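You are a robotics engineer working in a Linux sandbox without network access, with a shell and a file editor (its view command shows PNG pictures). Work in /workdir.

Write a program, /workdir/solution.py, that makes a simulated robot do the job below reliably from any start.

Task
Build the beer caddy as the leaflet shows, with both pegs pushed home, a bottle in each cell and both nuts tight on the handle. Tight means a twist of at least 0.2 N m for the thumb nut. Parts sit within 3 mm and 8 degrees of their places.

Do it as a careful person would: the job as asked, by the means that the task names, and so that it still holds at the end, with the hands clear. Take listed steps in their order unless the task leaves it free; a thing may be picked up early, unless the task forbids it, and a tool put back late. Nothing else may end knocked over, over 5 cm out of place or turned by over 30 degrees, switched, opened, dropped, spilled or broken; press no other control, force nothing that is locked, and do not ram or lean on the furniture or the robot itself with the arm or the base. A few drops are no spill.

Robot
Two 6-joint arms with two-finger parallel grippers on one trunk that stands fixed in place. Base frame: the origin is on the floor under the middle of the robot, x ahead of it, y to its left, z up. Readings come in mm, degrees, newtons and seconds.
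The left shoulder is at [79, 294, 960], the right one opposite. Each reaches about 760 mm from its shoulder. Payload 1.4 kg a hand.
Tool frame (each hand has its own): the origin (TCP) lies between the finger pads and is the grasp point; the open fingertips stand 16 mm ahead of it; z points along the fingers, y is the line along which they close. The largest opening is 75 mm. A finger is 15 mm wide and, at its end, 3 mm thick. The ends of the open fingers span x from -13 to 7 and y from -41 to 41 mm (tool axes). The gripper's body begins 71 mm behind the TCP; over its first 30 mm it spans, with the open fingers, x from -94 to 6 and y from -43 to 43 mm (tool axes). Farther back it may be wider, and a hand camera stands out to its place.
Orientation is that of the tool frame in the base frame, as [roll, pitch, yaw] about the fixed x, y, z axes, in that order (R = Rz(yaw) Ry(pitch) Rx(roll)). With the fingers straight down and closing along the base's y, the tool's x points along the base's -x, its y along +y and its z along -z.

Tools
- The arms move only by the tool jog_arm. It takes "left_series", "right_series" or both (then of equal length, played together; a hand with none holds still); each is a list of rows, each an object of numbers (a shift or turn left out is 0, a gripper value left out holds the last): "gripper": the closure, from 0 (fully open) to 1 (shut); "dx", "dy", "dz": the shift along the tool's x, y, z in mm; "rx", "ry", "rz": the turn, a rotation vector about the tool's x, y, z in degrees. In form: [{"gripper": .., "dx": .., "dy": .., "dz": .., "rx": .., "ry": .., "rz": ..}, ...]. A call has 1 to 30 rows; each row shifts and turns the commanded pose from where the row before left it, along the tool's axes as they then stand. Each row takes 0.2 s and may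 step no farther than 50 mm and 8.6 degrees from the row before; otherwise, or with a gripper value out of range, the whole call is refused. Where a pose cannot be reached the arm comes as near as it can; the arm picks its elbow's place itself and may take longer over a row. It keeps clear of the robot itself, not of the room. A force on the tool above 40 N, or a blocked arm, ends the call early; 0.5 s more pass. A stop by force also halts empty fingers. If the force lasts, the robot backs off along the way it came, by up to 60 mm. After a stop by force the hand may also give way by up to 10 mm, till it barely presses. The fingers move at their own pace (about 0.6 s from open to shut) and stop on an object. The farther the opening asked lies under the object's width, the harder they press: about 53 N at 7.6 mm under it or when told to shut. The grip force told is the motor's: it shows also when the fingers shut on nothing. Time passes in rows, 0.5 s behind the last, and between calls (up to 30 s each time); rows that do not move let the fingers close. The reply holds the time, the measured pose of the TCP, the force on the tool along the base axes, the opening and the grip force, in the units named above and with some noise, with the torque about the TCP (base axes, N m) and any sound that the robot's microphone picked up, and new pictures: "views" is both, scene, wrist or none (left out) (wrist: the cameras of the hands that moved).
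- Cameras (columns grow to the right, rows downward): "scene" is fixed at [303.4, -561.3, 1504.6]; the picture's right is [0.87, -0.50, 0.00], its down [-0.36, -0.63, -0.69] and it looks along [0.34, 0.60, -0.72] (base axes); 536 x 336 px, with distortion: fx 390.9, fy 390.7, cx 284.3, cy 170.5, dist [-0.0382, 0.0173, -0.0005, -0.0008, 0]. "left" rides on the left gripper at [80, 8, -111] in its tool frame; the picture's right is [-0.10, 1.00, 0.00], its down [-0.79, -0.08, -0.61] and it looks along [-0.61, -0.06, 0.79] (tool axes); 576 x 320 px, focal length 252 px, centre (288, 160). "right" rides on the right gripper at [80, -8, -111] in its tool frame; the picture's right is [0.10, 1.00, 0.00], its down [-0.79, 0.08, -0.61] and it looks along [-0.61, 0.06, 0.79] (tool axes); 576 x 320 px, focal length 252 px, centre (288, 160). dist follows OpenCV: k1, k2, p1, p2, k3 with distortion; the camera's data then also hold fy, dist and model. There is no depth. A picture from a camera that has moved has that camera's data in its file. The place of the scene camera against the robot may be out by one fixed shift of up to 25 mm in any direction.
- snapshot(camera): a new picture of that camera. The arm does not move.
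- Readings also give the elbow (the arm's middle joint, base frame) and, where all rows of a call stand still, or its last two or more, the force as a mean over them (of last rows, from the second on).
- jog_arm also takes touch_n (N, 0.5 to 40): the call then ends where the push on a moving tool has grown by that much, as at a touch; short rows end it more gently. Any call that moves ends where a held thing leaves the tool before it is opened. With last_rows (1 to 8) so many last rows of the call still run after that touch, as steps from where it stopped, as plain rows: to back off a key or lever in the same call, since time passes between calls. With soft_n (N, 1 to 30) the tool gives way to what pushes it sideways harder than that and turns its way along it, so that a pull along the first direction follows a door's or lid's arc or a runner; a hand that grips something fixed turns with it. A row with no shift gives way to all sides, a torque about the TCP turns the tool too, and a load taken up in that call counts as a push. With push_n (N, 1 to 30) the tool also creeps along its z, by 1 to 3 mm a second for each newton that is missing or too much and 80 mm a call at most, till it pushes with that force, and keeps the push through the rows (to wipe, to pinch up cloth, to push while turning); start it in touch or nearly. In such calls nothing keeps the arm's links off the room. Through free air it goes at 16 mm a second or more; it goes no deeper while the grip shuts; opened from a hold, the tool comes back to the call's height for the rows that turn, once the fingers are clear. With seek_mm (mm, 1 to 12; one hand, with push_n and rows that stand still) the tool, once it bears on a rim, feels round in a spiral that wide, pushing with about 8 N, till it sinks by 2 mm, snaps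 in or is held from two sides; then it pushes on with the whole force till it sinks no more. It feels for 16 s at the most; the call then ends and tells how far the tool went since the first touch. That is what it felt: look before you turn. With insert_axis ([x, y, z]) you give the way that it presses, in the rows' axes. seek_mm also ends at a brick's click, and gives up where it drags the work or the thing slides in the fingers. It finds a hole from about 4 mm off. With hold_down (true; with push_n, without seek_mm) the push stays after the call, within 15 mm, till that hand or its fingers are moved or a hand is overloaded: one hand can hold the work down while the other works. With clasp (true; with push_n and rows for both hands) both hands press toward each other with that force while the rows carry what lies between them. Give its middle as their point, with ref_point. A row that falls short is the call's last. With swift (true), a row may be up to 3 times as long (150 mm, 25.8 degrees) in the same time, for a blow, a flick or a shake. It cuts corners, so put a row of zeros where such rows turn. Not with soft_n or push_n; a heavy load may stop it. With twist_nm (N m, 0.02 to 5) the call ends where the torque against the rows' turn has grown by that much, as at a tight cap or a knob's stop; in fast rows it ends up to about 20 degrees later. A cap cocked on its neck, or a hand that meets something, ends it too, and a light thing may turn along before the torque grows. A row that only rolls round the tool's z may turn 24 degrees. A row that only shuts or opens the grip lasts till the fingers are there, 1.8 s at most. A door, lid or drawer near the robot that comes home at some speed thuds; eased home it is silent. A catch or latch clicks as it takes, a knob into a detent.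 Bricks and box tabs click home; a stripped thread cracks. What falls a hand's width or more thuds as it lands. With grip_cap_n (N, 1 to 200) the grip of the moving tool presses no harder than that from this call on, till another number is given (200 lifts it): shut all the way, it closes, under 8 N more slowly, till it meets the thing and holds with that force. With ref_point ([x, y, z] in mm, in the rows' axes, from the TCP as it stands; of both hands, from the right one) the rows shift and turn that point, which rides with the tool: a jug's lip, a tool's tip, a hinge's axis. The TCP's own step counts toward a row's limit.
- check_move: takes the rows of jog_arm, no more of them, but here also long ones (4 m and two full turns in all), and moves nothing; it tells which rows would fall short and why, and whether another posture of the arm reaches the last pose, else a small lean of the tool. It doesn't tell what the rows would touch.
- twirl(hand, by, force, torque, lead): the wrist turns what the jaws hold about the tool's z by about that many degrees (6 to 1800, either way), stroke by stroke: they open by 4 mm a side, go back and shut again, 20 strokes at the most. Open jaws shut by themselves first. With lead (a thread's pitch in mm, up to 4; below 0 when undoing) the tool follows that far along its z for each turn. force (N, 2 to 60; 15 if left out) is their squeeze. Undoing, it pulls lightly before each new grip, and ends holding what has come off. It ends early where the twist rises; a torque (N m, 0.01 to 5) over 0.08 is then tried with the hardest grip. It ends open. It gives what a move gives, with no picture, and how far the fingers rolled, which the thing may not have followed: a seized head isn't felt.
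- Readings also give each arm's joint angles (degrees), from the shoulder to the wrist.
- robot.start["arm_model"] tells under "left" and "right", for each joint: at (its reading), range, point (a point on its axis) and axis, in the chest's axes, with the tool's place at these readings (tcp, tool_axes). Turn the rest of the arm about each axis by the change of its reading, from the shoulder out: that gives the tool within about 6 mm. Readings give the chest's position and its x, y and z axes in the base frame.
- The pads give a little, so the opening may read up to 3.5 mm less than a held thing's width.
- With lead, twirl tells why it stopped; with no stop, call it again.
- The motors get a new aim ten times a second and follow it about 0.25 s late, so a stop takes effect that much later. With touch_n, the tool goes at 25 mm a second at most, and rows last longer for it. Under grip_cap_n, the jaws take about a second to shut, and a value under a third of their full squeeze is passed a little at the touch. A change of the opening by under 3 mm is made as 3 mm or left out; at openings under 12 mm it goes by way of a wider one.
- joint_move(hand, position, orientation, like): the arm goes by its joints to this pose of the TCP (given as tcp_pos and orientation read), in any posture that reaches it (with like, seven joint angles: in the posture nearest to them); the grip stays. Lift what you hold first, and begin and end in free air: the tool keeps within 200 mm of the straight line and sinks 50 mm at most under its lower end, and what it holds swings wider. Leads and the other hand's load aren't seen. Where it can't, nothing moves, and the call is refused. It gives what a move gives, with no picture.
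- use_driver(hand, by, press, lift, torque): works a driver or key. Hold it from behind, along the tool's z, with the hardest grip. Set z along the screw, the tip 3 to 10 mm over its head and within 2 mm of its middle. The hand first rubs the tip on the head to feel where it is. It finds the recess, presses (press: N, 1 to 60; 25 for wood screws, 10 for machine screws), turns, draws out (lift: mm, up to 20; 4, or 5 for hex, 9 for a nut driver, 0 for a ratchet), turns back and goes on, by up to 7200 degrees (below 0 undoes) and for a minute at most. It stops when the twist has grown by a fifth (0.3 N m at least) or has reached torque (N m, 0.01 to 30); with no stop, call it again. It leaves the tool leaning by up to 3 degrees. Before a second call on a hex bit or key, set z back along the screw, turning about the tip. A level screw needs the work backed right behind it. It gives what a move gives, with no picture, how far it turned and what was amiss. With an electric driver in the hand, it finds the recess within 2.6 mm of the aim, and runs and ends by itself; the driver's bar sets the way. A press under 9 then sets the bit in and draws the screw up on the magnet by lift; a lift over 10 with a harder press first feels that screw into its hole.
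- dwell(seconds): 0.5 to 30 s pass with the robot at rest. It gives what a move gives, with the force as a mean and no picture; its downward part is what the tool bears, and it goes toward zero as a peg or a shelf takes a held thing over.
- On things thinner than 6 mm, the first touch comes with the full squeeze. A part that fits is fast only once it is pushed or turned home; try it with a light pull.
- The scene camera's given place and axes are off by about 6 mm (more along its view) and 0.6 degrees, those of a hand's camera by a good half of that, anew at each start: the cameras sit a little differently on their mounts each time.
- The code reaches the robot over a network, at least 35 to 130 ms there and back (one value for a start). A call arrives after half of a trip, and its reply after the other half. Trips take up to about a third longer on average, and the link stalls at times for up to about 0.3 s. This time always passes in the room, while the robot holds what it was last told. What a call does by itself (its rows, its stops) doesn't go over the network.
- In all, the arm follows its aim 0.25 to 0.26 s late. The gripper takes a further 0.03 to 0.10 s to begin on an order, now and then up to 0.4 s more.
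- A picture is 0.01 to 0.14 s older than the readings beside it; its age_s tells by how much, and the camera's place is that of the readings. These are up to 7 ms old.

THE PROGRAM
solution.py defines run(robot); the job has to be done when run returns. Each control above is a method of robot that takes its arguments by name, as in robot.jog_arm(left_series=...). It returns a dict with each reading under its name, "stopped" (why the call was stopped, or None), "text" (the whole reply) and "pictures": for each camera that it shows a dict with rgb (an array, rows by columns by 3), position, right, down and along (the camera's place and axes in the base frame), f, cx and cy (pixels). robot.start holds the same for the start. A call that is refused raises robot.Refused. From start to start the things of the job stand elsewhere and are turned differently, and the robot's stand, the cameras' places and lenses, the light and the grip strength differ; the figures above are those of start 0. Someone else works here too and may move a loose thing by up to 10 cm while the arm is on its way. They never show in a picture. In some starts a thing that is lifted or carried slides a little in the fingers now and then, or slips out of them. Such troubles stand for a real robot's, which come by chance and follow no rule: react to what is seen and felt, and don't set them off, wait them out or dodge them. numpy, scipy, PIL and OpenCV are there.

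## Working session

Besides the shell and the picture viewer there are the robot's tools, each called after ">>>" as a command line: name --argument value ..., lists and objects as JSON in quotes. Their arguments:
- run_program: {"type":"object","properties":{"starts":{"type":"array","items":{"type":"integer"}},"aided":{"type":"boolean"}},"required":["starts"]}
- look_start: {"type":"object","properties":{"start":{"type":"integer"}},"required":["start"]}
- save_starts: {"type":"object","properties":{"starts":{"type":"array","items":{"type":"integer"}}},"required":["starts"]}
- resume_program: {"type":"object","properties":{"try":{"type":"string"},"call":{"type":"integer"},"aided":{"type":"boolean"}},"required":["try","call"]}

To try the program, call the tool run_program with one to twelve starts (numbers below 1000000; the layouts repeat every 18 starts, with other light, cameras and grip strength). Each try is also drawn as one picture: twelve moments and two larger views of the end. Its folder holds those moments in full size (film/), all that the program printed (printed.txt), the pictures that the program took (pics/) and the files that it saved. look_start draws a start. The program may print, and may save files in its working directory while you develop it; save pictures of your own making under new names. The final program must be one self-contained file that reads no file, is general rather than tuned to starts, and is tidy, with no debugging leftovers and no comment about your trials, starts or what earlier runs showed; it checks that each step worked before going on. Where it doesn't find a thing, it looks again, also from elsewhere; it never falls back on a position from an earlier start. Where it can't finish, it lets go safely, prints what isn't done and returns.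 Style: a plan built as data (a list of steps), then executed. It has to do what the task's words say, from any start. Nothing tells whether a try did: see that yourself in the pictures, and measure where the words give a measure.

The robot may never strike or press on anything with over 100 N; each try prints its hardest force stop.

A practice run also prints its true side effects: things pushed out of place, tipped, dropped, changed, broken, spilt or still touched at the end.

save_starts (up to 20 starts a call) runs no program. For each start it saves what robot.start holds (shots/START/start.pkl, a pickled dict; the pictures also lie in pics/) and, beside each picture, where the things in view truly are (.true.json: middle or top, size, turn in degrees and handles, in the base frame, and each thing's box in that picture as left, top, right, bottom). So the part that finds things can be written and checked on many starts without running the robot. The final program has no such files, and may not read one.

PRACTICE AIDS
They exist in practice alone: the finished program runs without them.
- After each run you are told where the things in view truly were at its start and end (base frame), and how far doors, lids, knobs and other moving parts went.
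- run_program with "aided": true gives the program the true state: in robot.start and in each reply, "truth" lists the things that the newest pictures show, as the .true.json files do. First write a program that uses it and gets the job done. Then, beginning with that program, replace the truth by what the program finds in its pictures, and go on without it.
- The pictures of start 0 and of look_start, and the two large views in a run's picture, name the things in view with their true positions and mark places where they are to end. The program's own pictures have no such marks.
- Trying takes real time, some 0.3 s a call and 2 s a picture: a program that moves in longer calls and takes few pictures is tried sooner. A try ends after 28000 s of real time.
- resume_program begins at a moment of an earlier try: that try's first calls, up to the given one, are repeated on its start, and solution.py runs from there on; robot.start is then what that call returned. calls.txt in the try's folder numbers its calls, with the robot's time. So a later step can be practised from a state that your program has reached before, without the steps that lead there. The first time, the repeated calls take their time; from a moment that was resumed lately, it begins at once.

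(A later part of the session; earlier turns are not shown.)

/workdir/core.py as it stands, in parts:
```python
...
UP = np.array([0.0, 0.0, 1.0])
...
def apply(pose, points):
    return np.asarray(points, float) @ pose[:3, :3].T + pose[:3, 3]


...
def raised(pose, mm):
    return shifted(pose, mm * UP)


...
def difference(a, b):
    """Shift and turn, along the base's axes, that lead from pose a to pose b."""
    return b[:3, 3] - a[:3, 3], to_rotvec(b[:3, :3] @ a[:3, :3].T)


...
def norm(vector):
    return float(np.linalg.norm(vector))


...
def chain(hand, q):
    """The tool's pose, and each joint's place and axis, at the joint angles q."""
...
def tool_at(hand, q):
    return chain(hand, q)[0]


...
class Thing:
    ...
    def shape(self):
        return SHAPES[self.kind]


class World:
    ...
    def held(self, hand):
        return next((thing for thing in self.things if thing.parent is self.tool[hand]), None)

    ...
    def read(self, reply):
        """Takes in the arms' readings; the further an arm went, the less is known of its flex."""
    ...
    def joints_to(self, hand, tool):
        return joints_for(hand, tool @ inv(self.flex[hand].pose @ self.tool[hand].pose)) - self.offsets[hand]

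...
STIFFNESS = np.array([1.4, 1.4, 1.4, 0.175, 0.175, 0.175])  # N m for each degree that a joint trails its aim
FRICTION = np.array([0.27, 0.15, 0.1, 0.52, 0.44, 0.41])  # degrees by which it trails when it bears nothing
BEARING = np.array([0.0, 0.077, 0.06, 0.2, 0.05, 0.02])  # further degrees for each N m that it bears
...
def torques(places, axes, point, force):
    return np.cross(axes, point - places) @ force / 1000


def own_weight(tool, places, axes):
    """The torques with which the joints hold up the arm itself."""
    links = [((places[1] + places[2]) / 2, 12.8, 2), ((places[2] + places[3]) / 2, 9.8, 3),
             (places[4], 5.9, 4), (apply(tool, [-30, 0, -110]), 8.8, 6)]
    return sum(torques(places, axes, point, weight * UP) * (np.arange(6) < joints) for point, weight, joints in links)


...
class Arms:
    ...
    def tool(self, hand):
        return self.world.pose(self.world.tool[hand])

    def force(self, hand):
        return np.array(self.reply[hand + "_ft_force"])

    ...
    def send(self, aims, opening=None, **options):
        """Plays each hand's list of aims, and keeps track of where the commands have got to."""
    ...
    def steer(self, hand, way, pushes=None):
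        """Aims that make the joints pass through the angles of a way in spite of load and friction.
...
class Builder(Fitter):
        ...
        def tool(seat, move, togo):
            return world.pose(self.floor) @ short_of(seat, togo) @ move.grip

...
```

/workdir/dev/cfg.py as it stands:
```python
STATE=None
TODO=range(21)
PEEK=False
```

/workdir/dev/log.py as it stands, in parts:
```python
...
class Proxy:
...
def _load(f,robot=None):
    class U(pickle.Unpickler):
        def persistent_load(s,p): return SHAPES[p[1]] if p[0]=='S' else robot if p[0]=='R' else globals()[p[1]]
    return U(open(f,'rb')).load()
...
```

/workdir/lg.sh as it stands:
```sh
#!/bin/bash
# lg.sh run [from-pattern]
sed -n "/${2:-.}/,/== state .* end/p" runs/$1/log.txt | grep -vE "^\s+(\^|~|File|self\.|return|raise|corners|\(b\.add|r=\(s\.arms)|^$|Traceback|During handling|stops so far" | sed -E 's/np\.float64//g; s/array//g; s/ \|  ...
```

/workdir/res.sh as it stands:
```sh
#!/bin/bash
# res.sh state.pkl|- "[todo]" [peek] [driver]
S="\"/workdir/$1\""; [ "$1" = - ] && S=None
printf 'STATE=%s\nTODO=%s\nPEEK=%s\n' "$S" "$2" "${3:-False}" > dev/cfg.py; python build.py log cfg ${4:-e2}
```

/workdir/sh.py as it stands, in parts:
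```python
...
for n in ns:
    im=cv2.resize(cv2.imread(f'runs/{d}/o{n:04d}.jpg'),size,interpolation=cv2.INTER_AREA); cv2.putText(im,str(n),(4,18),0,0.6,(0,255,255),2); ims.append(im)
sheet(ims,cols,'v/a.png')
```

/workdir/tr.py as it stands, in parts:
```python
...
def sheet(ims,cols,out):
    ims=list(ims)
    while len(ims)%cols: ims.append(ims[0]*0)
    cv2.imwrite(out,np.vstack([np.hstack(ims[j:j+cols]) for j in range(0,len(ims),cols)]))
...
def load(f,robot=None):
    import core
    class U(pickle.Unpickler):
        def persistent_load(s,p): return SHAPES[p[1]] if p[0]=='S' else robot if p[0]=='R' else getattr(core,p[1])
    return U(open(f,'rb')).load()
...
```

```bash
cd /workdir && cat > u3.py <<'E'
from tr import *
import sys
R=[]
for d in sorted(glob.glob('runs/028*')+glob.glob('runs/02[1-7]*')):
    if not glob.glob(d+'/calls.pkl'): continue
    C=pickle.load(open(d+'/calls.pkl','rb'))
    for c in C:
        for h in c['aims']:
            sh,tn=difference(tool_at(h,c['after'][h]),tool_at(h,c['aims'][h][-1]))
            R.append((round(norm(sh),1),round(norm(tn),1),d[5:],c['n'],h,c['held'][h],len(c['aims'][h]),(c['aims'][h][-1]-c['after'][h]).round(1),c['after'][h].round()))
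R.sort(key=lambda r:-r[0])
for r in R[:28]: print(*r)
print()
for r in [r for r in R if r[5]=='bottle' and r[2]!='028_start2'][:10]: print(*r)
E
OMP_NUM_THREADS=1 python u3.py | sed -E 's/ +/ /g'
```

```text
121.9 22.3 021_start0 219 right None 3 [ 7.9 1.5 0.4 5.5 -18.4 2.5] [ 29. 60. 67. 41. 51. -58.]
119.4 23.7 028_start4 487 left None 3 [ 2.1 -1.4 -5.6 -16. -5.7 1.1] [ 24. 24. 139. -10. 71. 14.]
118.8 22.9 028_start4 324 left None 3 [ 1.7 -1.7 -6.2 -14.4 -6.1 1.2] [ 24. 25. 140. -11. 70. 13.]
117.1 22.1 028_start4 351 left None 3 [ 2.3 -1.7 -6.3 -13.6 -5.6 1.6] [ 24. 25. 140. -11. 71. 13.]
109.8 21.0 028_start4 461 left None 3 [ 2. -1.7 -5.6 -13.1 -5.2 1.3] [ 24. 24. 139. -10. 71. 14.]
109.5 21.0 028_start4 404 left None 3 [ 2.4 -1.8 -5.7 -12.6 -6.2 1.5] [ 24. 25. 140. -11. 71. 14.]
109.4 26.5 021_start0 219 left None 3 [ 2.1 -2.2 -4.8 -17.6 -9.8 0.7] [ -1. 26. 151. -18. 43. -35.]
108.8 21.0 028_start4 431 left None 3 [ 1.8 -0.9 -5.9 -13.4 -5.5 0.9] [ 24. 24. 139. -9. 71. 13.]
101.0 19.9 028_start4 297 left None 3 [ 1.5 -3. -4. -12.4 -5.6 1.6] [ 23. 25. 139. -9. 70. 13.]
99.8 17.2 021_start0 218 right None 3 [ 6.4 -0.4 0.5 3.7 -14.6 1.8] [ 29. 60. 68. 41. 51. -58.]
94.1 22.6 021_start0 218 left None 3 [ 1.9 -2.6 -4. -14.2 -8.6 0.4] [ -2. 26. 151. -18. 42. -36.]
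92.1 17.2 028_start5 313 left None 3 [ 0.4 -3.1 -3.4 -10.6 -1. -0.3] [ 37. 20. 146. -18. 81. -13.]
91.4 17.3 028_start4 323 left None 3 [ 1. -1.3 -5.1 -10.4 -4.4 0.7] [ 24. 25. 140. -11. 70. 13.]
90.8 17.3 028_start4 460 left None 3 [ 1.5 -2.2 -4.5 -10. -4.5 0.8] [ 24. 24. 139. -10. 71. 14.]
90.2 17.7 028_start4 486 left None 3 [ 1.6 -1.2 -4.3 -11.8 -4.5 1.2] [ 24. 24. 139. -10. 71. 14.]
89.9 17.4 028_start4 430 left None 3 [ 1.5 -0.7 -4.9 -11.2 -4. 0.4] [ 24. 24. 139. -10. 71. 13.]
89.6 16.6 028_start4 350 left None 3 [ 1.9 -1.4 -5.1 -9.5 -4.3 1. ] [ 24. 25. 140. -11. 71. 13.]
87.2 16.8 028_start4 378 left None 3 [ 1.6 -1.7 -4.4 -10. -5. 0.8] [ 24. 24. 139. -10. 71. 13.]
85.3 16.4 028_start5 364 left None 3 [ -0.4 -0.9 -3.5 -11.7 -1.4 -1. ] [ 37. 20. 145. -18. 81. -12.]
82.8 15.4 028_start5 461 left None 3 [-0.1 -1.9 -3.6 -9.6 -1.7 -1.2] [ 35. 19. 145. -17. 80. -15.]
82.1 15.2 028_start5 389 left None 3 [ -0.2 -0.9 -4. -10.1 -1.5 -0.9] [ 36. 20. 146. -18. 80. -14.]
81.2 15.2 028_start4 403 left None 3 [ 1.9 -1.3 -4.4 -8.8 -4.6 1.3] [ 24. 25. 140. -11. 71. 13.]
80.6 14.0 028_start4 324 right None 3 [ 5.9 1.1 1.7 2.3 -12.5 2.7] [ 18. 57. 72. 57. 52. -56.]
78.8 14.5 028_start5 338 left None 3 [ 0.1 -0.8 -3.8 -9.8 -1.3 -0.7] [ 37. 20. 146. -19. 81. -12.]
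78.6 10.6 022_start0 492 right bottle 7 [ 0.2 -3.1 -2.4 -5. 0.1 -0.3] [ 8. 61. 52. -1. 93. -1.]
78.1 13.4 028_start4 351 right None 3 [ 5.8 1.1 -0. 3.1 -12.4 2.2] [ 18. 58. 72. 58. 53. -55.]
77.8 12.3 028_start4 404 right None 3 [ 5.6 -1. 1.5 2.6 -11.5 2.7] [ 18. 57. 72. 57. 53. -56.]
77.0 14.2 028_start5 462 left None 3 [ 0.3 -0.4 -3.9 -9.6 -2. -0.4] [ 36. 20. 145. -17. 80. -15.]

78.6 10.6 022_start0 492 right bottle 7 [ 0.2 -3.1 -2.4 -5. 0.1 -0.3] [ 8. 61. 52. -1. 93. -1.]
69.9 9.2 028_start1 112 left bottle 7 [ 0.1 -3.6 -2. -3.5 0.2 -0.1] [38. 53. 56. 13. 97. 4.]
66.6 8.8 022_start0 358 left bottle 7 [-0.1 -3.5 -2.1 -3.2 -0.1 0.1] [11. 48. 67. 11. 87. -6.]
60.8 9.2 022_start0 395 right bottle 3 [-0.3 -3.7 -0.2 -5.3 -1.8 0.1] [ 32. 54. 62. 9. 58. -20.]
58.2 8.7 022_start0 389 right bottle 7 [-0.2 -2.9 -2. -3.8 -0.4 -0.2] [16. 30. 98. -4. 87. -3.]
54.4 7.6 028_start4 202 right bottle 7 [ 0.1 -3.3 -1.8 -2.6 -0.3 0.1] [21. 46. 59. 31. 84. -3.]
53.2 8.2 028_start3 222 right bottle 7 [-0.2 -2.4 -2.5 -3.4 0. -0.2] [ 23. 15. 118. -10. 95. 3.]
52.8 8.1 028_start5 150 right bottle 4 [ 0.1 -3.5 -0.4 -4.3 -0.3 0.2] [27. 45. 67. 21. 86. -5.]
52.6 10.2 022_start0 506 right bottle 2 [-0.1 -2. -0.6 -7.6 -0.3 0.2] [ 54. 5. 127. -26. 88. -2.]
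52.5 7.6 028_start7 127 left bottle 7 [ 0. -3.5 -1.3 -2.8 0.2 0.1] [38. 37. 74. 24. 94. 7.]
```

```bash
cd /workdir && cat dev/e2.py; cat build.py; ls dev; cat > dev/x1.py <<'E'
def run(robot):
    C=pickle.load(open('/workdir/runs/028_start2/calls.pkl','rb')); c=[c for c in C if c['n']==461][0]
    b,n=_load('/workdir/runs/028_start2/s0462.pkl',Proxy(robot)); arms=b.arms; w=b.world; h='left'
    arms.aim[h]=c['aims'][h][-1]; w.read(robot.start); home=w.joints[h].copy(); T0=arms.tool(h)
    def go(name,aims):
        try: arms.send({h:aims}); out='ok'
        except Trouble as e: out=str(e)
        sh,tn=difference(tool_at(h,w.joints[h]),tool_at(h,aims[-1]))
        print(name,len(aims),out[:60],'lag',sh.round(),tn.round(),(aims[-1]-w.joints[h]).round(1),'z',(arms.tool(h)[2,3]-T0[2,3]).round(1),arms.force(h))
        return out=='ok'
    full=arms.steer(h,[home])[0][0]; a0=arms.aim[h].copy()
    for k in (0.4,0.7,0.85,1.0):
        go('ramp %.2f'%k,list(np.linspace(arms.aim[h],a0+k*(full-a0),4)[1:]))
    for mm in (10,20,30,40):
        go('lift %d'%mm,arms.steer(h,[w.joints_to(h,raised(T0,mm-5)),w.joints_to(h,raised(T0,mm)),w.joints_to(h,raised(T0,mm))])[0])
    go('hold',[arms.aim[h]]*3)
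    print(arms.reply['text'])
    print(robot.check_move(left_series=[dict(dx=0.0)])['text'])
E
./res.sh - "[]" False x1
```

```text
def run(robot):
    t=time.time()
    if STATE:
        b,n=_load(STATE,None); b.arms.robot=Proxy(robot,n); b.world.read(robot.start); b.arms.reply=robot.start
    else: b=Builder(Proxy(robot))
    try:
        for i in TODO:
            if isinstance(i,str): exec(i); continue
            if not b.carry_out(PLAN[i],seats_from(i)): print('GAVE UP at',i); break
        if i==len(PLAN)-1 or not STATE: b.clear_hands()
    except Exception as e: log(traceback.format_exc()); print('CRASH',repr(e))
    finish(b); print('real %.0f cpu %.0f'%(time.time()-t,time.process_time()))
import glob,sys
src=''.join(open(f).read() for f in sorted(glob.glob('/workdir/src/p*.py')))
open('/workdir/core.py','w').write(src)
if len(sys.argv)>1:
    if sys.argv[1]=='final': open('/workdir/solution.py','w').write(src)
    else: open('/workdir/solution.py','w').write(src+'\n\n'+''.join(open('/workdir/dev/'+a+'.py').read()+'\n' for a in sys.argv[1:]))
cfg.py
e1.py
e2.py
e3.py
e4.py
e5.py
e6.py
e7.py
fine.py
log.py
```

>>> resume_program --try "028_start2" --call 461

```text
start 2: the program ran to its end; ended at 895 s after 10 calls; force stops 0; side effects: cd bottle2 is still touched; cd bottle2 does not stay where it was left; picture: runs/029_start2/film.png
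truly, at the start (base frame, mm): caddy floor middle [535.0, 9.0, 752.0], turned -177.0 degrees; end board middle [595.0, 272.0, 862.0], turned -90.0 degrees; locking peg middle [474.0, -229.0, 749.0], turned -107.0 degrees; side slat middle [360.0, 220.0, 780.0], turned -90.0 degrees; end board middle [595.0, 208.0, 862.0], turned 90.0 degrees; locking peg middle [403.0, -201.0, 749.0], turned -63.0 degrees; side slat middle [412.0, 220.0, 780.0], turned -90.0 degrees; notched divider middle [415.0, -305.0, 780.0], turned 0.0 degrees; forked divider middle [464.0, 220.0, 776.0], turned -90.0 degrees; handle bar middle [402.0, -116.0, 748.0], turned 179.0 degrees; stubby bottle middle [649.0, -204.0, 824.0], turned -34.0 degrees; stubby bottle middle [634.0, -344.0, 824.0], turned -158.0 degrees; stubby bottle middle [549.0, -174.0, 824.0], turned -92.0 degrees; stubby bottle middle [549.0, -336.0, 824.0], turned 92.0 degrees; thumb nut middle [539.0, -239.0, 747.0], turned 119.0 degrees; thumb nut middle [368.0, 23.0, 747.0], turned -7.0 degrees
truly, at the end (base frame, mm): caddy floor middle [429.0, -34.0, 752.0], turned -47.0 degrees; end board middle [473.0, -83.0, 862.0], turned 133.0 degrees; locking peg middle [486.0, -96.0, 754.0], turned -136.0 degrees; side slat middle [476.0, 10.0, 800.0], turned -47.0 degrees; end board middle [384.0, 15.0, 863.0], turned -47.0 degrees; locking peg middle [371.0, 28.0, 754.0], turned 35.0 degrees; side slat middle [381.0, -77.0, 800.0], turned -47.0 degrees; notched divider middle [428.0, -34.0, 792.0], turned 43.0 degrees; forked divider middle [428.0, -34.0, 796.0], turned -48.0 degrees; handle bar middle [450.0, 345.0, 748.0], turned -174.0 degrees; stubby bottle middle [649.0, -204.0, 824.0], turned -34.0 degrees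; stubby bottle middle [634.0, -344.0, 824.0], turned -158.0 degrees; stubby bottle middle [616.0, -98.0, 844.0], turned -90.0 degrees; stubby bottle middle [549.0, -336.0, 824.0], turned 92.0 degrees; thumb nut middle [539.0, -239.0, 747.0], turned 119.0 degrees; thumb nut middle [342.0, -133.0, 747.0], turned -26.0 degrees
ramp 0.40 3 ok lag [ 3. -5. 15.] [-2. -2. -0.] [ 0.1 -0.7  0.1 -2.2 -0.2  0.1] z 1.7 [ 1.2  0.  -1.3]
ramp 0.70 3 ok lag [ 6. -7. 33.] [-3. -4. -0.] [ 0.1 -1.5 -0.4 -3.1 -0.3  0.1] z 2.2 [ 0.8 -0.3 -0.9]
ramp 0.85 3 ok lag [ 7. -8. 41.] [-4. -5. -0.] [ 0.1 -2.1 -0.2 -4.1 -0.2  0. ] z 3.1 [ 1.7 -1.7 -2.3]
ramp 1.00 3 ok lag [ 9. -9. 50.] [-5. -6. -0.] [ 0.1 -2.5 -0.3 -4.9 -0.3 -0.1] z 3.5 [-0.1 -0.1 -3.6]
lift 10 3 an arm was stopped: stopped in row 3 (left hand): the arm wa lag [  9. -11.  81.] [-6. -8. -1.] [ 0.2 -4.  -2.4 -3.9 -0.5 -0.1] z 1.5 [-2.1  0.9 -0.2]
lift 20 3 an arm was stopped: stopped in row 4 (left hand): the arm wa lag [ 21. -11.  89.] [ -8. -11.   0.] [-0.2 -3.8 -2.2 -7.8  0.3 -0.2] z 3.9 [-0.2  0.2 -2.2]
lift 30 3 an arm was stopped: stopped in row 4 (left hand): the arm wa lag [ 11. -10.  75.] [-6. -8. -0.] [ 0.1 -2.8 -3.3 -4.  -0.3  0.3] z 27.3 [ 0.4 -1.3 -3.4]
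lift 40 3 an arm was stopped: stopped in row 4 (left hand): the arm wa lag [ 14. -14.  57.] [-5. -7. -1.] [ 0.2 -0.5 -4.9 -3.6 -0.3 -0.1] z 22.3 [-0.6 -0.6 -3.7]
hold 3 ok lag [ 0. -0.  0.] [ 0.  0. -0.] [-0.   0.  -0.1  0.1 -0.  -0. ] z 22.1 [-0.7 -0.6 -2.9]
time: 895.3
left_tcp_pos: [612.4, -106.2, 943.6]
left_orientation: [-179.7, 61.9, 141.8]
left_ft_force: [-0.7, -0.6, -2.9]
left_mean force: [0.45, -0.45, -3.55]
left_ft_torque: [-0.03, -0.02, -0.02]
left_gripper_width: 28.1
left_finger_force: 54.6
left_joint angles: [35.8, 57.5, 0.0, 47.7, 12.9, 87.6, -1.1]
left_elbow: [256.9, 158.0, 1101.9]
right_tcp_pos: [266.4, -320.7, 1056.0]
right_orientation: [179.5, 20.2, -157.2]
right_ft_force: [-1.1, 0.1, 0.5]
right_mean force: [0.06, -0.43, -0.09]
right_ft_torque: [0.0, -0.02, 0.01]
right_gripper_width: 22.0
right_finger_force: 0.0
right_joint angles: [-8.4, -18.6, 0.0, 102.0, 79.3, 79.2, -29.6]
right_elbow: [-3.1, -291.0, 1210.1]
left joints allow a turn about the tool's z of: [110.0, -120.0]
chest position: [-0.1, -0.0, 959.8]
chest axes: [[1.0, 0.0, -0.0001], [0.0, 1.0, 0.0], [0.0001, 0.0, 1.0]]
stops so far: 4
every row is in reach
```

```bash
cd /workdir && cat > dev/x1.py <<'E'
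def run(robot):
    C=pickle.load(open('/workdir/runs/028_start2/calls.pkl','rb')); c=[c for c in C if c['n']==461][0]
    b,n=_load('/workdir/runs/028_start2/s0462.pkl',Proxy(robot)); arms=b.arms; w=b.world; h='left'
    arms.aim[h]=c['aims'][h][-1]; w.read(robot.start); home=w.joints[h].copy(); T0=arms.tool(h)
    def show(name,aim,out=''):
        sh,tn=difference(tool_at(h,w.joints[h]),tool_at(h,aim))
        print(name,out[19:50],'lag %.0f %.0f'%(norm(sh),norm(tn)),(aim-w.joints[h]).round(1),'z',(arms.tool(h)[2,3]-T0[2,3]).round(1),arms.force(h)[2])
    def sync(aim):
        T=tool_at(h,aim); R=T[:3,:3]
        rpy=np.degrees([np.arctan2(R[2,1],R[2,2]),-np.arcsin(R[2,0]),np.arctan2(R[1,0],R[0,0])]); t=arms.reply['time']
        arms.reply=robot.joint_move(hand=h,position=T[:3,3].tolist(),orientation=rpy.tolist(),like=list(arms.reply[h+'_joint angles'])); w.read(arms.reply); arms.aim[h]=aim
        show('sync %.1fs'%(arms.reply['time']-t),aim); print(arms.reply['text'].split('\n')[0],arms.reply['text'].split('\n')[-1])
    def go(name,aims):
        try: arms.send({h:aims}); out='ok'
        except Trouble as e: out=str(e)
        show(name,aims[-1],out)
        if out!='ok': sync(arms.steer(h,[w.joints[h]])[0][0])
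        return out=='ok'
    full=arms.steer(h,[home])[0][0]; a0=arms.aim[h].copy(); 
    for k in (0.4,0.7,1.0):
        go('ramp %.2f'%k,list(np.linspace(arms.aim[h],a0+k*(full-a0),4)[1:]))
    up=arms.steer(h,[w.joints_to(h,raised(T0,35))])[0][0]
    for k in np.linspace(0.1,1,10):
        go('up %.1f'%k,[full+k*(up-full)]*3)
    go('hold',[arms.aim[h]]*6)
    sync(arms.aim[h])
    sync(arms.steer(h,[w.joints_to(h,raised(T0,60))])[0][0])
    go('down',arms.steer(h,[w.joints_to(h,raised(T0,z)) for z in (55,50,45,40,40)])[0])
    go('up',arms.steer(h,[w.joints_to(h,raised(T0,z)) for z in (45,50,55,60)])[0])
E
./res.sh - "[]" False x1
```

```text
(no output)
```

>>> resume_program --try "028_start2" --call 461

```text
start 2: the program ran to its end; ended at 918 s after 29 calls; force stops 0; side effects: cd bottle2 is still touched; picture: runs/030_start2/film.png
truly, at the start (base frame, mm): caddy floor middle [535.0, 9.0, 752.0], turned -177.0 degrees; end board middle [595.0, 272.0, 862.0], turned -90.0 degrees; locking peg middle [474.0, -229.0, 749.0], turned -107.0 degrees; side slat middle [360.0, 220.0, 780.0], turned -90.0 degrees; end board middle [595.0, 208.0, 862.0], turned 90.0 degrees; locking peg middle [403.0, -201.0, 749.0], turned -63.0 degrees; side slat middle [412.0, 220.0, 780.0], turned -90.0 degrees; notched divider middle [415.0, -305.0, 780.0], turned 0.0 degrees; forked divider middle [464.0, 220.0, 776.0], turned -90.0 degrees; handle bar middle [402.0, -116.0, 748.0], turned 179.0 degrees; stubby bottle middle [649.0, -204.0, 824.0], turned -34.0 degrees; stubby bottle middle [634.0, -344.0, 824.0], turned -158.0 degrees; stubby bottle middle [549.0, -174.0, 824.0], turned -92.0 degrees; stubby bottle middle [549.0, -336.0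, 824.0], turned 92.0 degrees; thumb nut middle [539.0, -239.0, 747.0], turned 119.0 degrees; thumb nut middle [368.0, 23.0, 747.0], turned -7.0 degrees
truly, at the end (base frame, mm): caddy floor middle [429.0, -34.0, 752.0], turned -47.0 degrees; end board middle [473.0, -83.0, 862.0], turned 133.0 degrees; locking peg middle [486.0, -96.0, 754.0], turned -136.0 degrees; side slat middle [476.0, 10.0, 800.0], turned -47.0 degrees; end board middle [384.0, 15.0, 863.0], turned -47.0 degrees; locking peg middle [371.0, 28.0, 754.0], turned 35.0 degrees; side slat middle [381.0, -77.0, 800.0], turned -47.0 degrees; notched divider middle [428.0, -34.0, 792.0], turned 43.0 degrees; forked divider middle [428.0, -34.0, 796.0], turned -48.0 degrees; handle bar middle [450.0, 345.0, 748.0], turned -174.0 degrees; stubby bottle middle [649.0, -204.0, 824.0], turned -34.0 degrees; stubby bottle middle [634.0, -344.0, 824.0], turned -158.0 degrees; stubby bottle middle [626.0, -103.0, 879.0], turned -90.0 degrees; stubby bottle middle [549.0, -336.0, 824.0], turned 92.0 degrees; thumb nut middle [539.0, -239.0, 747.0], turned 119.0 degrees; thumb nut middle [342.0, -133.0, 747.0], turned -26.0 degrees
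40  lag 16 3 [ 0.1 -0.7  0.1 -2.2 -0.2  0.1] z 1.7 -1.3
ramp 0.70  lag 33 5 [ 0.2 -1.5 -0.1 -3.7 -0.2  0.1] z 3.0 -0.2
ramp 1.00  lag 51 8 [ 0.  -2.5 -0.2 -4.9 -0.5 -0.1] z 4.2 -4.5
up 0.1  stopped in row 3 (left hand):  lag 60 8 [ 0.1 -2.9 -1.1 -4.1 -0.3 -0.2] z 0.8 -0.3
sync 0.8s  lag 53 8 [-0.  -2.3 -0.9 -4.7 -0.2  0.1] z 3.3 -4.2
time: 888.3 stops so far: 1
up 0.2  stopped in row 3 (left hand):  lag 64 8 [ 0.1 -3.2 -2.  -2.6 -0.3 -0.1] z 1.0 -0.8
sync 0.8s  lag 53 8 [ 0.1 -2.2 -1.  -4.9 -0.2 -0. ] z 4.1 -4.4
time: 890.8 stops so far: 2
up 0.3  stopped in row 3 (left hand):  lag 70 8 [ 0.1 -3.2 -2.9 -2.1 -0.1 -0.1] z 1.0 -1.7
sync 0.8s  lag 52 8 [ 0.  -2.4 -0.7 -4.7 -0.2 -0.1] z 4.6 -4.0
time: 893.2 stops so far: 3
up 0.4  stopped in row 3 (left hand):  lag 75 9 [ 0.1 -3.3 -3.3 -2.4 -0.2 -0. ] z 1.0 -0.6
sync 0.8s  lag 52 8 [-0.1 -2.3 -0.9 -4.3 -0.4 -0. ] z 4.2 -4.0
time: 895.6 stops so far: 4
up 0.5  stopped in row 3 (left hand):  lag 81 12 [ 0.1 -3.5 -1.9 -6.1  0.  -0. ] z 2.6 -0.7
sync 0.8s  lag 51 8 [ 0.  -2.2 -0.7 -4.9 -0.2  0. ] z 5.6 -3.8
time: 898.0 stops so far: 5
up 0.6  stopped in row 3 (left hand):  lag 86 12 [ 0.1 -3.6 -2.6 -5.7  0.1 -0.1] z 2.5 0.9
sync 0.7s  lag 52 8 [ 0.  -2.3 -0.8 -4.6 -0.3  0. ] z 4.0 -3.9
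time: 900.4 stops so far: 6
up 0.7  stopped in row 3 (left hand):  lag 90 14 [ 0.1 -4.  -1.1 -8.6 -0.2 -0.1] z 5.5 -2.8
sync 0.8s  lag 50 7 [ 0.1 -2.3 -0.7 -4.4 -0.2 -0.1] z 7.5 -4.3
time: 902.9 stops so far: 7
up 0.8  stopped in row 3 (left hand):  lag 85 14 [ 0.1 -4.5  0.7 -9.9 -0.1 -0.1] z 14.9 -3.2
sync 0.8s  lag 51 8 [ 0.1 -2.4 -0.5 -5.  -0.2 -0.1] z 16.2 -2.9
time: 905.3 stops so far: 8
up 0.9  stopped in row 3 (left hand):  lag 102 15 [ 0.2 -4.4 -1.8 -9.3 -0.  -0.1] z 5.0 -3.9
sync 0.8s  lag 50 8 [-0.1 -2.5 -0.3 -4.9 -0.4 -0.1] z 6.2 -4.5
time: 907.7 stops so far: 9
up 1.0  stopped in row 4 (left hand):  lag 100 15 [ 0.1 -4.1 -2.4 -8.7 -0.1 -0.1] z 11.2 -3.2
sync 0.7s  lag 51 8 [ 0.  -2.4 -0.8 -4.5 -0.1  0.1] z 11.4 -4.4
time: 910.3 stops so far: 10
hold  lag 50 8 [ 0.1 -2.4 -0.8 -4.3 -0.1  0.1] z 11.7 -3.8
sync 0.8s  lag 50 8 [ 0.1 -2.4 -0.8 -4.3 -0.1  0.1] z 11.7 -4.4
time: 912.9 stops so far: 10
sync 0.8s  lag 33 5 [ 0.2 -0.5 -1.8 -2.9  0.3 -0.1] z 66.6 -4.7
time: 913.7 stops so far: 10
down  stopped in row 5 (left hand):  lag 98 15 [-0.2 -4.5 -1.4 -9.  -0.1 -0.2] z 15.3 -4.3
sync 0.7s  lag 52 8 [-0.1 -2.6 -0.5 -4.6 -0.3 -0.1] z 15.1 -3.4
time: 916.5 stops so far: 11
up  lag 42 6 [ 0.  -0.2 -3.6 -2.5 -0.1 -0.1] z 58.0 -5.4
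```

```bash
cd /workdir && python - <<'E'
s=open('dev/x1.py').read()
i=s.index("    full=arms.steer")
s=s[:i].replace("; print(arms.reply['text'].split('\\n')[0],arms.reply['text'].split('\\n')[-1])","").replace("def go(name,aims):","def go(name,aims,**o):").replace("arms.send({h:aims})","arms.send({h:aims},**o)")+'''    def at(z): return w.joints_to(h,raised(T0,z))
    def ff(z,k=0):
        q=at(z); tool,places,axes=chain(h,q); held=w.held(h)
        load=torques(places,axes,apply(tool,apply(held.pose,held.shape.corners.mean(0)*[1,1,.8])),3.9*UP)
        fr=FRICTION+BEARING*np.abs(own_weight(tool,places,axes)+load)
        return q+arms.sag[h]+load/STIFFNESS+k*fr*np.sign(load)*[0,1,1,1,0,0]
    print('start')
    sync(ff(30,1)); sync(ff(30,1))
    arms.reply=robot.jog_arm(left_series=[{}]*4); w.read(arms.reply); show('zero rows',arms.aim[h],' '*19+str(arms.reply['stopped']))
    sync(ff(30,1))
    go('1 row',[ff(33,1)]); sync(ff(30,1))
    go('2 rows',[ff(32,1),ff(34,1)]); sync(ff(30,1))
    go('slow rows',[ff(30+0.3*k,1) for k in range(12)]); sync(ff(30,1))
    go('slow rows+relax',[ff(30+0.3*k,1) for k in range(12)]+[ff(34,-0.5)]); sync(ff(30,1))
    go('swift',[ff(33,1)]*3,swift=True); sync(ff(30,1))
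    go('up+relax',arms.steer(h,[at(z) for z in (35,40,45,50,50)])[0]+[ff(50,-0.5)])
    go('down+relax',arms.steer(h,[at(z) for z in (45,40,35,30,30)])[0]+[ff(30,-0.5)])
    go('up+relax',arms.steer(h,[at(z) for z in (35,40,45,50,50)])[0]+[ff(50,-0.3)])
    go('down+relax',arms.steer(h,[at(z) for z in (45,40,35,30,30)])[0]+[ff(30,-0.3)])
    go('up+relax0',arms.steer(h,[at(z) for z in (35,40,45,50,50)])[0]+[ff(50,0)])
    go('down+relax0',arms.steer(h,[at(z) for z in (45,40,35,30,30)])[0]+[ff(30,0)])
'''
open('dev/x1.py','w').write(s)
E
./res.sh - "[]" False x1
```

```text
(no output)
```

>>> resume_program --try "028_start2" --call 461

```text
start 2: the program ran to its end; ended at 918 s after 26 calls; force stops 0; side effects: cd bottle2 is still touched; picture: runs/031_start2/film.png
truly, at the start (base frame, mm): caddy floor middle [535.0, 9.0, 752.0], turned -177.0 degrees; end board middle [595.0, 272.0, 862.0], turned -90.0 degrees; locking peg middle [474.0, -229.0, 749.0], turned -107.0 degrees; side slat middle [360.0, 220.0, 780.0], turned -90.0 degrees; end board middle [595.0, 208.0, 862.0], turned 90.0 degrees; locking peg middle [403.0, -201.0, 749.0], turned -63.0 degrees; side slat middle [412.0, 220.0, 780.0], turned -90.0 degrees; notched divider middle [415.0, -305.0, 780.0], turned 0.0 degrees; forked divider middle [464.0, 220.0, 776.0], turned -90.0 degrees; handle bar middle [402.0, -116.0, 748.0], turned 179.0 degrees; stubby bottle middle [649.0, -204.0, 824.0], turned -34.0 degrees; stubby bottle middle [634.0, -344.0, 824.0], turned -158.0 degrees; stubby bottle middle [549.0, -174.0, 824.0], turned -92.0 degrees; stubby bottle middle [549.0, -336.0, 824.0], turned 92.0 degrees; thumb nut middle [539.0, -239.0, 747.0],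 turned 119.0 degrees; thumb nut middle [368.0, 23.0, 747.0], turned -7.0 degrees
truly, at the end (base frame, mm): caddy floor middle [429.0, -34.0, 752.0], turned -47.0 degrees; end board middle [473.0, -83.0, 862.0], turned 133.0 degrees; locking peg middle [486.0, -96.0, 754.0], turned -136.0 degrees; side slat middle [476.0, 10.0, 800.0], turned -47.0 degrees; end board middle [384.0, 15.0, 863.0], turned -47.0 degrees; locking peg middle [371.0, 28.0, 754.0], turned 35.0 degrees; side slat middle [381.0, -77.0, 800.0], turned -47.0 degrees; notched divider middle [428.0, -34.0, 792.0], turned 43.0 degrees; forked divider middle [428.0, -34.0, 796.0], turned -48.0 degrees; handle bar middle [450.0, 345.0, 748.0], turned -174.0 degrees; stubby bottle middle [649.0, -204.0, 824.0], turned -34.0 degrees; stubby bottle middle [634.0, -344.0, 824.0], turned -158.0 degrees; stubby bottle middle [613.0, -94.0, 826.0], turned -90.0 degrees; stubby bottle middle [549.0, -336.0, 824.0], turned 92.0 degrees; thumb nut middle [539.0, -239.0, 747.0], turned 119.0 degrees; thumb nut middle [342.0, -133.0, 747.0], turned -26.0 degrees
start
sync -1.8s  lag 77 10 [ 0.2 -3.8 -2.1 -3.9 -0.2  0.1] z 32.0 -5.4
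sync 0.7s  lag 75 10 [ 0.1 -3.7 -1.9 -4.1 -0.2  0.1] z 34.2 -6.0
zero rows stopped in row 4 (left hand): t lag 102 15 [ 0.1 -4.5 -2.4 -7.7 -0.1 -0. ] z 10.0 -4.1
sync 0.8s  lag 87 12 [ 0.2 -4.1 -2.2 -5.2 -0.2  0. ] z 23.5 -4.6
1 row  stopped in row 1 (left hand):  lag 104 15 [ 0.2 -4.4 -2.6 -8.3 -0.1 -0. ] z 11.3 -2.3
sync 0.8s  lag 56 8 [-0.1 -2.6 -1.1 -4.3 -0.2  0. ] z 7.9 -4.0
sync 0.8s  lag 81 11 [ 0.1 -3.8 -2.  -5.  -0.2  0.1] z 28.7 -5.0
2 rows  stopped in row 2 (left hand):  lag 98 14 [ 0.1 -4.5 -1.8 -8.  -0.2 -0.1] z 18.1 -2.7
sync 0.8s  lag 56 8 [-0.  -2.4 -1.3 -4.5 -0.2 -0. ] z 15.7 -4.6
sync 0.8s  lag 80 11 [ 0.1 -3.8 -1.8 -5.3 -0.2  0. ] z 29.8 -5.3
slow rows  stopped in row 12 (left hand): lag 102 15 [ 0.1 -4.4 -2.2 -8.4 -0.1 -0.1] z 13.6 -2.8
sync 0.8s  lag 51 8 [ 0.  -2.4 -0.7 -4.7 -0.1  0. ] z 14.6 -5.4
sync 0.8s  lag 79 11 [ 0.2 -3.9 -1.7 -5.  -0.1  0. ] z 30.6 -5.0
slow rows+relax  lag 45 7 [ 0.  -1.6 -1.3 -3.7 -0.3 -0. ] z 32.2 -3.9
sync 0.8s  lag 74 10 [ 0.1 -3.5 -1.3 -5.7 -0.2  0. ] z 36.0 -3.8
swift  stopped in row 3 (left hand):  lag 103 15 [ 0.1 -4.3 -2.1 -8.9 -0.1 -0. ] z 13.1 -3.0
sync 0.8s  lag 55 8 [-0.1 -2.3 -1.2 -4.7 -0.2 -0.1] z 11.2 -4.9
sync 0.8s  lag 80 11 [ 0.  -3.7 -2.1 -4.8 -0.1 -0. ] z 29.4 -5.5
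up+relax  lag 46 7 [-0.  -2.  -0.9 -4.1 -0.2 -0.2] z 46.1 -4.2
down+relax  lag 44 7 [ 0.  -1.1 -1.6 -4.5 -0.1 -0.1] z 29.9 -4.1
up+relax  lag 49 8 [ 0.  -1.5 -1.8 -4.2 -0.2  0. ] z 48.8 -3.7
down+relax  lag 54 8 [ 0.1 -1.9 -2.1 -3.4 -0.2 -0. ] z 24.1 -3.1
up+relax0  stopped in row 6 (left hand):  lag 94 14 [ 0.  -3.4 -3.2 -7.4 -0.3 -0.2] z 14.9 -3.4
sync 0.7s  lag 52 8 [-0.1 -2.4 -1.  -4.2 -0.3 -0.1] z 13.9 -5.7
down+relax0  stopped in row 7 (left hand):  lag 84 13 [ 0.  -3.1 -2.3 -7.4 -0.1 -0.1] z 4.1 -2.2
sync 0.8s  lag 50 8 [-0.  -2.3 -0.7 -4.5 -0.2 -0.1] z 6.1 -3.9
```

```bash
cd /workdir && for s in 3 5 6 8; do echo == $s; W=170 ./lg.sh 028_start$s | grep -vE "look |move |press |watch|check|rest|lead_in|^recover" | awk '/trouble 6/{exit} {print}' | head -48; done
```

```text
== 3
== state 10 t=26.6 step 0 True
[10 27s] grasp ('left', 'end board', ([548., 265., 744.]), (1.4))
[18 46s] fit ('left', 'end board')
[35 76s] leave ('left', 'end board')
== state 39 t=79.5 step 1 True
[39 80s] grasp ('left', 'end board', ([542., 333., 744.]), (1.7))
[47 92s] fit ('left', 'end board')
[62 116s] leave ('left', 'end board')
== state 66 t=120.0 step 2 True
[66 120s] grasp ('left', 'handle', ([340., 84., 740.]), (3.7))
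[76 138s] set_down (([507., 402., 740.]), 12)
[84 155s] grasp ('right', 'peg', ([ 439., -187., 749.]), (2.5))
[92 167s] fit ('right', 'peg')
[105 189s] leave ('right', 'peg')
== state 109 t=192.1 step 3 True
[109 192s] slide (([421., 36., 740.]), 164)
[109 192s] grasp ('left', 'end board', ([438., 36., 744.]), (1.0))
[121 243s] grasp ('right', 'peg', ([ 415., -105., 749.]), (2.4))
TROUBLE 4 Changed('the peg is not where it was') turn_round>move_caddy>slide_to>park>take>grasp>confirm
== state 127 t=253.8 trouble 4
[131 261s] grasp ('left', 'peg', ([ 415., -105., 749.]), (6.8))
[143 302s] set_down (([606., 128., 749.]), 75)
[151 321s] slide (([393., 1., 740.]), 119)
[151 321s] grasp ('right', 'end board', ([353., 52., 744.]), (1.0))
== state 163 t=344.7 step 4 True
[163 345s] grasp ('left', 'peg', ([602., 128., 749.]), (16.6))
[173 361s] set_down (([643., -5., 749.]), 60)
[180 372s] grasp ('left', 'peg', ([644., -3., 749.]), (3.1))
[188 382s] set_down (([ 369., -167., 749.]), 38)
[197 403s] grasp ('right', 'bottle', ([ 509., -190., 740.]), (1.8))
[207 424s] set_down (([575., -5., 740.]), 36)
[215 440s] grasp ('right', 'bottle', ([ 524., -101., 740.]), (1.9))
[223 455s] set_down (([550., 137., 740.]), 42)
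[231 474s] grasp ('right', 'peg', ([ 370., -167., 749.]), (2.0))
TROUBLE 5 Changed('the peg is not where it was') add>fetch>take>grasp>confirm
== state 236 t=484.5 trouble 5
TROUBLE 5 NoWay('there is no place to which the peg can be moved') add>fetch>park
== state 242 t=495.7 trouble 5
TROUBLE 5 NoWay('there is no place to which the peg can be moved') add>fetch>park
== state 244 t=495.7 trouble 5
TROUBLE 5 NoWay('there is no place to which the peg can be moved') add>fetch>park
== state 246 t=495.7 trouble 5
TROUBLE 5 NoWay('there is no place to which the peg can be moved') add>fetch>park
== state 248 t=495.7 trouble 5
TROUBLE 5 NoWay('there is no place to which the peg can be moved') add>fetch>park
== state 250 t=495.7 trouble 5
TROUBLE 5 NoWay('there is no place to which the peg can be moved') add>fetch>park
== state 252 t=495.7 trouble 5
== 5
[6 21s] grasp ('left', 'handle', ([329., 13., 740.]), (2.6))
[18 52s] set_down (([ 247., -117., 740.]), -92)
[25 61s] grasp ('left', 'bottle', ([ 449., -118., 740.]), (2.0))
[33 82s] set_down (([596., 180., 740.]), 4)
[40 94s] slide (([417., 38., 740.]), -70)
[40 94s] grasp ('right', 'floor', ([496., 22., 740.]), (1.1))
TROUBLE 0 Changed('the fingers shut to 0.0 mm instead of holding the floor') <lambda>>move_caddy>slide_to>slide>grasp
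== state 52 t=118.0 trouble 0
[54 118s] slide (([424., 32., 740.]), -69)
[54 118s] grasp ('right', 'floor', ([496., 20., 740.]), (1.1))
== state 66 t=145.3 step 0 True
[66 145s] grasp ('left', 'end board', ([501., 252., 744.]), (1.9))
[76 162s] fit ('left', 'end board')
[93 193s] leave ('left', 'end board')
== state 97 t=197.1 step 1 True
[97 197s] grasp ('left', 'end board', ([503., 316., 744.]), (1.5))
[107 215s] fit ('left', 'end board')
[122 239s] leave ('left', 'end board')
== state 126 t=243.0 step 2 True
[126 243s] grasp ('right', 'bottle', ([ 553., -119., 740.]), (1.9))
 STOP 137 stopped in row 6 (right hand): the held thing left the tool; the commanded pose is now the measured one
TROUBLE 3 Stopped('an arm was stopped: stopped in row 6 (right hand): the held thing left the tool; the commanded pose is now the measured one') add>fetch>park>take>line>
== state 137 t=264.6 trouble 3
[139 265s] grasp ('right', 'bottle', ([ 546., -122., 740.]), (1.9))
[147 280s] set_down (([591., -26., 740.]), 31)
[154 289s] grasp ('right', 'peg', ([ 300., -182., 749.]), (2.1))
[162 303s] fit ('right', 'peg')
[181 344s] leave ('right', 'peg')
== state 185 t=347.3 step 3 True
[185 347s] slide (([411., 4., 740.]), -166)
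[185 347s] grasp ('left', 'end board', ([401., 94., 744.]), (1.3))
[198 399s] slide (([383., 0., 740.]), 129)
[198 399s] grasp ('right', 'end board', ([365., -18., 744.]), (1.1))
== state 212 t=425.4 step 4 True
[212 425s] grasp ('left', 'peg', ([ 361., -174., 749.]), (3.5))
[224 448s] set_down (([ 325., -190., 749.]), -145)
[231 460s] grasp ('right', 'bottle', ([ 437., -207., 740.]), (1.9))
[241 480s] set_down (([536., 84., 740.]), 32)
[249 496s] grasp ('right', 'peg', ([ 327., -188., 749.]), (2.3))
[258 512s] fit ('right', 'peg')
[272 533s] leave ('right', 'peg')
== state 276 t=538.6 step 5 True
[276 539s] grasp ('right', 'bottle', ([ 549., -227., 740.]), (1.8))
[284 555s] set_down (([ 478., -273., 740.]), 7)
TROUBLE 6 Changed('a bottle was in the way') push_pegs>push
== 6
== state 6 t=16.5 step 0 True
[6 16s] grasp ('left', 'end board', ([637., 212., 744.]), (2.1))
[15 33s] fit ('left', 'end board')
[30 64s] leave ('left', 'end board')
== state 34 t=67.0 step 1 True
[34 67s] grasp ('left', 'end board', ([639., 277., 744.]), (1.7))
[44 82s] fit ('left', 'end board')
[59 105s] leave ('left', 'end board')
== state 63 t=108.2 step 2 True
[63 108s] grasp ('right', 'peg', ([ 480., -219., 749.]), (5.5))
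[71 120s] set_down (([ 462., -224., 749.]), 88)
[78 129s] grasp ('right', 'bottle', ([ 399., -192., 740.]), (1.7))
[86 146s] set_down (([402., -37., 740.]), 35)
[95 161s] grasp ('right', 'peg', ([ 463., -225., 749.]), (1.9))
[104 174s] fit ('right', 'peg')
[122 208s] leave ('right', 'peg')
== state 126 t=211.1 step 3 True
TROUBLE 4 NoWay('there is no place to which the handle can be moved') turn_round>move_caddy>slide_to>park
== state 126 t=211.1 trouble 4
TROUBLE 4 NoWay('there is no place to which the handle can be moved') turn_round>move_caddy>slide_to>park
== state 128 t=211.1 trouble 4
TROUBLE 4 NoWay('there is no place to which the handle can be moved') turn_round>move_caddy>slide_to>park
== state 130 t=211.1 trouble 4
[132 211s] grasp ('right', 'handle', ([464., 25., 740.]), (4.9))
[145 356s] set_down (([ 448., -206., 739.]), -37)
[154 380s] grasp ('right', 'peg', ([ 541., -197., 749.]), (7.4))
[164 394s] set_down (([ 407., -249., 748.]), -29)
[171 406s] grasp ('left', 'bottle', ([403., -35., 740.]), (1.9))
[181 433s] set_down (([601., 346., 741.]), 3)
[189 448s] grasp ('right', 'nut', ([ 440., -102., 740.]), (2.6))
[197 465s] set_down (([ 540., -196., 739.]), 7)
[205 480s] grasp ('right', 'nut', ([ 543., -195., 739.]), (6.8))
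[215 496s] set_down (([ 587., -339., 739.]), 57)
[223 511s] slide (([541., -24., 740.]), -174)
[223 511s] grasp ('left', 'end board', ([ 593., -110., 744.]), (1.7))
[234 533s] slide (([428., 11., 740.]), 122)
[234 533s] grasp ('right', 'end board', ([492., -28., 744.]), (1.4))
== state 247 t=559.1 step 4 True
[247 559s] grasp ('right', 'peg', ([ 410., -249., 748.]), (4.1))
[256 572s] set_down (([ 570., -182., 748.]), 69)
[263 585s] grasp ('right', 'peg', ([ 569., -186., 748.]), (1.8))
[271 598s] fit ('right', 'peg')
[283 612s] leave ('right', 'peg')
== state 287 t=615.4 step 5 True
 STOP 305 stopped in row 3 (left hand): the arm was blocked (hand on something outside); the commanded pose is now the measured one
TROUBLE 6 Stopped('an arm was stopped: stopped in row 3 (left hand): the arm was blocked (hand on something outside); the commanded pose is now the measured one') push_pe
== 8
== state 2 t=8.1 step 0 True
[2 8s] grasp ('left', 'end board', ([554., 194., 744.]), (1.7))
[11 27s] fit ('left', 'end board')
[25 54s] leave ('left', 'end board')
== state 29 t=57.5 step 1 True
[29 58s] grasp ('left', 'end board', ([551., 260., 744.]), (1.4))
[39 76s] fit ('left', 'end board')
[54 100s] leave ('left', 'end board')
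== state 58 t=104.4 step 2 True
[58 104s] grasp ('right', 'bottle', ([ 463., -224., 740.]), (1.8))
[66 122s] set_down (([298., 26., 740.]), 54)
[75 138s] grasp ('right', 'handle', ([ 293., -171., 740.]), (3.1))
[83 152s] set_down (([323., -97., 740.]), 112)
[90 163s] grasp ('right', 'peg', ([ 352., -254., 749.]), (3.9))
TROUBLE 3 Changed('the fingers shut to 17.0 mm instead of holding the peg') add>fetch>park>take>grasp
== state 98 t=174.7 trouble 3
[101 176s] grasp ('right', 'peg', ([ 353., -255., 749.]), (3.0))
TROUBLE 3 Changed('the fingers shut to 17.0 mm instead of holding the peg') add>fetch>park>take>grasp
== state 109 t=186.6 trouble 3
[112 188s] grasp ('left', 'bottle', ([303., 34., 740.]), (1.8))
[122 231s] set_down (([620., 112., 740.]), -17)
[139 281s] grasp ('left', 'handle', ([321., -97., 740.]), (2.7))
[152 306s] set_down (([383., 337., 740.]), 4)
[160 324s] slide (([350., -42., 740.]), 123)
[160 324s] grasp ('right', 'end board', ([468., -69., 744.]), (0.9))
[170 342s] grasp ('right', 'peg', ([ 354., -255., 749.]), (3.8))
TROUBLE 3 Changed('the fingers shut to 17.0 mm instead of holding the peg') add>fetch>park>take>grasp
== state 178 t=356.0 trouble 3
[181 357s] grasp ('right', 'peg', ([ 355., -254., 749.]), (3.5))
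TROUBLE 3 Changed('the fingers shut to 17.0 mm instead of holding the peg') add>fetch>park>take>grasp
== state 189 t=367.7 trouble 3
[192 369s] grasp ('right', 'peg', ([ 356., -254., 749.]), (4.0))
TROUBLE 3 Changed('the fingers shut to 17.0 mm instead of holding the peg') add>fetch>park>take>grasp
== state 200 t=379.6 trouble 3
[203 381s] grasp ('right', 'peg', ([ 356., -254., 749.]), (3.8))
TROUBLE 3 Changed('the peg is not where it was') add>fetch>park>take>grasp>confirm
== state 207 t=384.5 trouble 3
[212 393s] grasp ('right', 'peg', ([ 357., -254., 749.]), (3.2))
TROUBLE 3 Changed('the peg is not where it was') add>fetch>park>take>grasp>confirm
== state 216 t=400.4 trouble 3
[221 409s] grasp ('right', 'peg', ([ 356., -254., 749.]), (3.2))
TROUBLE 3 Changed('the peg is not where it was') add>fetch>park>take>grasp>confirm
== state 225 t=417.5 trouble 3
== state 225 t=417.5 step 3 False
== state 234 t=429.0 end
slat rack [362.9 209.2 740.1] -2.2 0.2
slat [310.8 210.9 743.9] -92.2 0.2
slat [362.6 209. 744. ] -92.3 0.3
```

```bash
cd /workdir && grep -E "look (12[3-9]|13[01]|23[2-9]|24[0-2]) " runs/028_start3/log.txt | cut -c1-140;  grep -E "look (20[3-9]|21[0-6]) " runs/028_start8/log.txt | cut -c1-140; grep -E "look (4[0-9]|5[0-4]) " runs/028_start5/log.txt | cut -c1-140; cat > sh2.py <<'E'
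from tr import *
import sys
cols=int(sys.argv[1]); size={1:(864,480),2:(864,480),3:(576,320),4:(432,240)}[cols]; ims=[]
for a in sys.argv[2:]:
    d,ns=a.split(':')
    for n in map(int,ns.split(',')):
        im=cv2.resize(cv2.imread(f'runs/{d}/o{n:04d}.jpg'),size,interpolation=cv2.INTER_AREA); cv2.putText(im,d[4:].replace('start','s')+' '+str(n),(4,18),0,0.6,(0,255,255),2); ims.append(im)
sheet(ims,cols,'v/a.png')
E
```

```text
   look 123 left 0.2s peg:0.58/15 | missing
   look 125 right 0.2s divide:0.59/20 peg:0.57/46 | missing
   look 127 right 0.1s peg:0.50/52 | missing
   look 127 right 0.1s peg:0.50/52 | missing
   look 127 right 0.4s  | missing peg
   look 128 left 0.4s peg:0.58/14 | missing peg
   look 129 right 0.4s  | missing peg
   look 131 right 0.4s peg:0.41/23 | missing
   look 234 right 0.1s peg:0.51/46 | missing
   look 236 right 0.1s peg:0.40/52 | missing
   look 236 right 0.1s peg:0.40/52 | missing
   look 236 right 0.4s  | missing peg
   look 237 left 0.4s peg:0.53/15 | missing peg
   look 239 right 0.5s  | missing peg
   look 242 right 0.3s nut:0.32/23 | missing
   look 203 right 0.1s peg:0.55/23 | missing
   look 205 right 0.1s peg:0.72/23 peg:0.55/20 | missing
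   look 207 right 0.3s end bo:0.46/7 floor:0.56/13 peg:0.42/9 | missing
   look 207 right 0.2s end bo:0.47/7 floor:0.56/13 peg:0.42/9 | missing
   look 207 right 0.3s end bo:0.47/7 floor:0.56/13 | missing peg
   look 208 left 0.2s slat r:0.55/24 | missing peg
   look 210 right 0.4s peg:0.50/11 | missing peg
   look 212 right 0.3s  | missing
   look 214 right 0.2s peg:0.68/24 peg:0.57/19 | missing
   look 216 right 0.3s peg:0.46/9 | missing
   look 216 right 0.2s peg:0.48/9 | missing
   look 216 right 0.3s  | missing peg
   look 40 left 0.1s bottle:0.74/41 | missing
   look 42 left 0.1s board :0.35/15 | missing
   look 44 right 0.2s floor:0.97/207 nut:0.49/21 | missing
   look 46 right 0.1s floor:0.97/200 nut:0.54/19 | missing
   look 53 left 0.1s board :0.34/15 | missing
   look 54 right 0.1s nut:0.53/22 | missing
```

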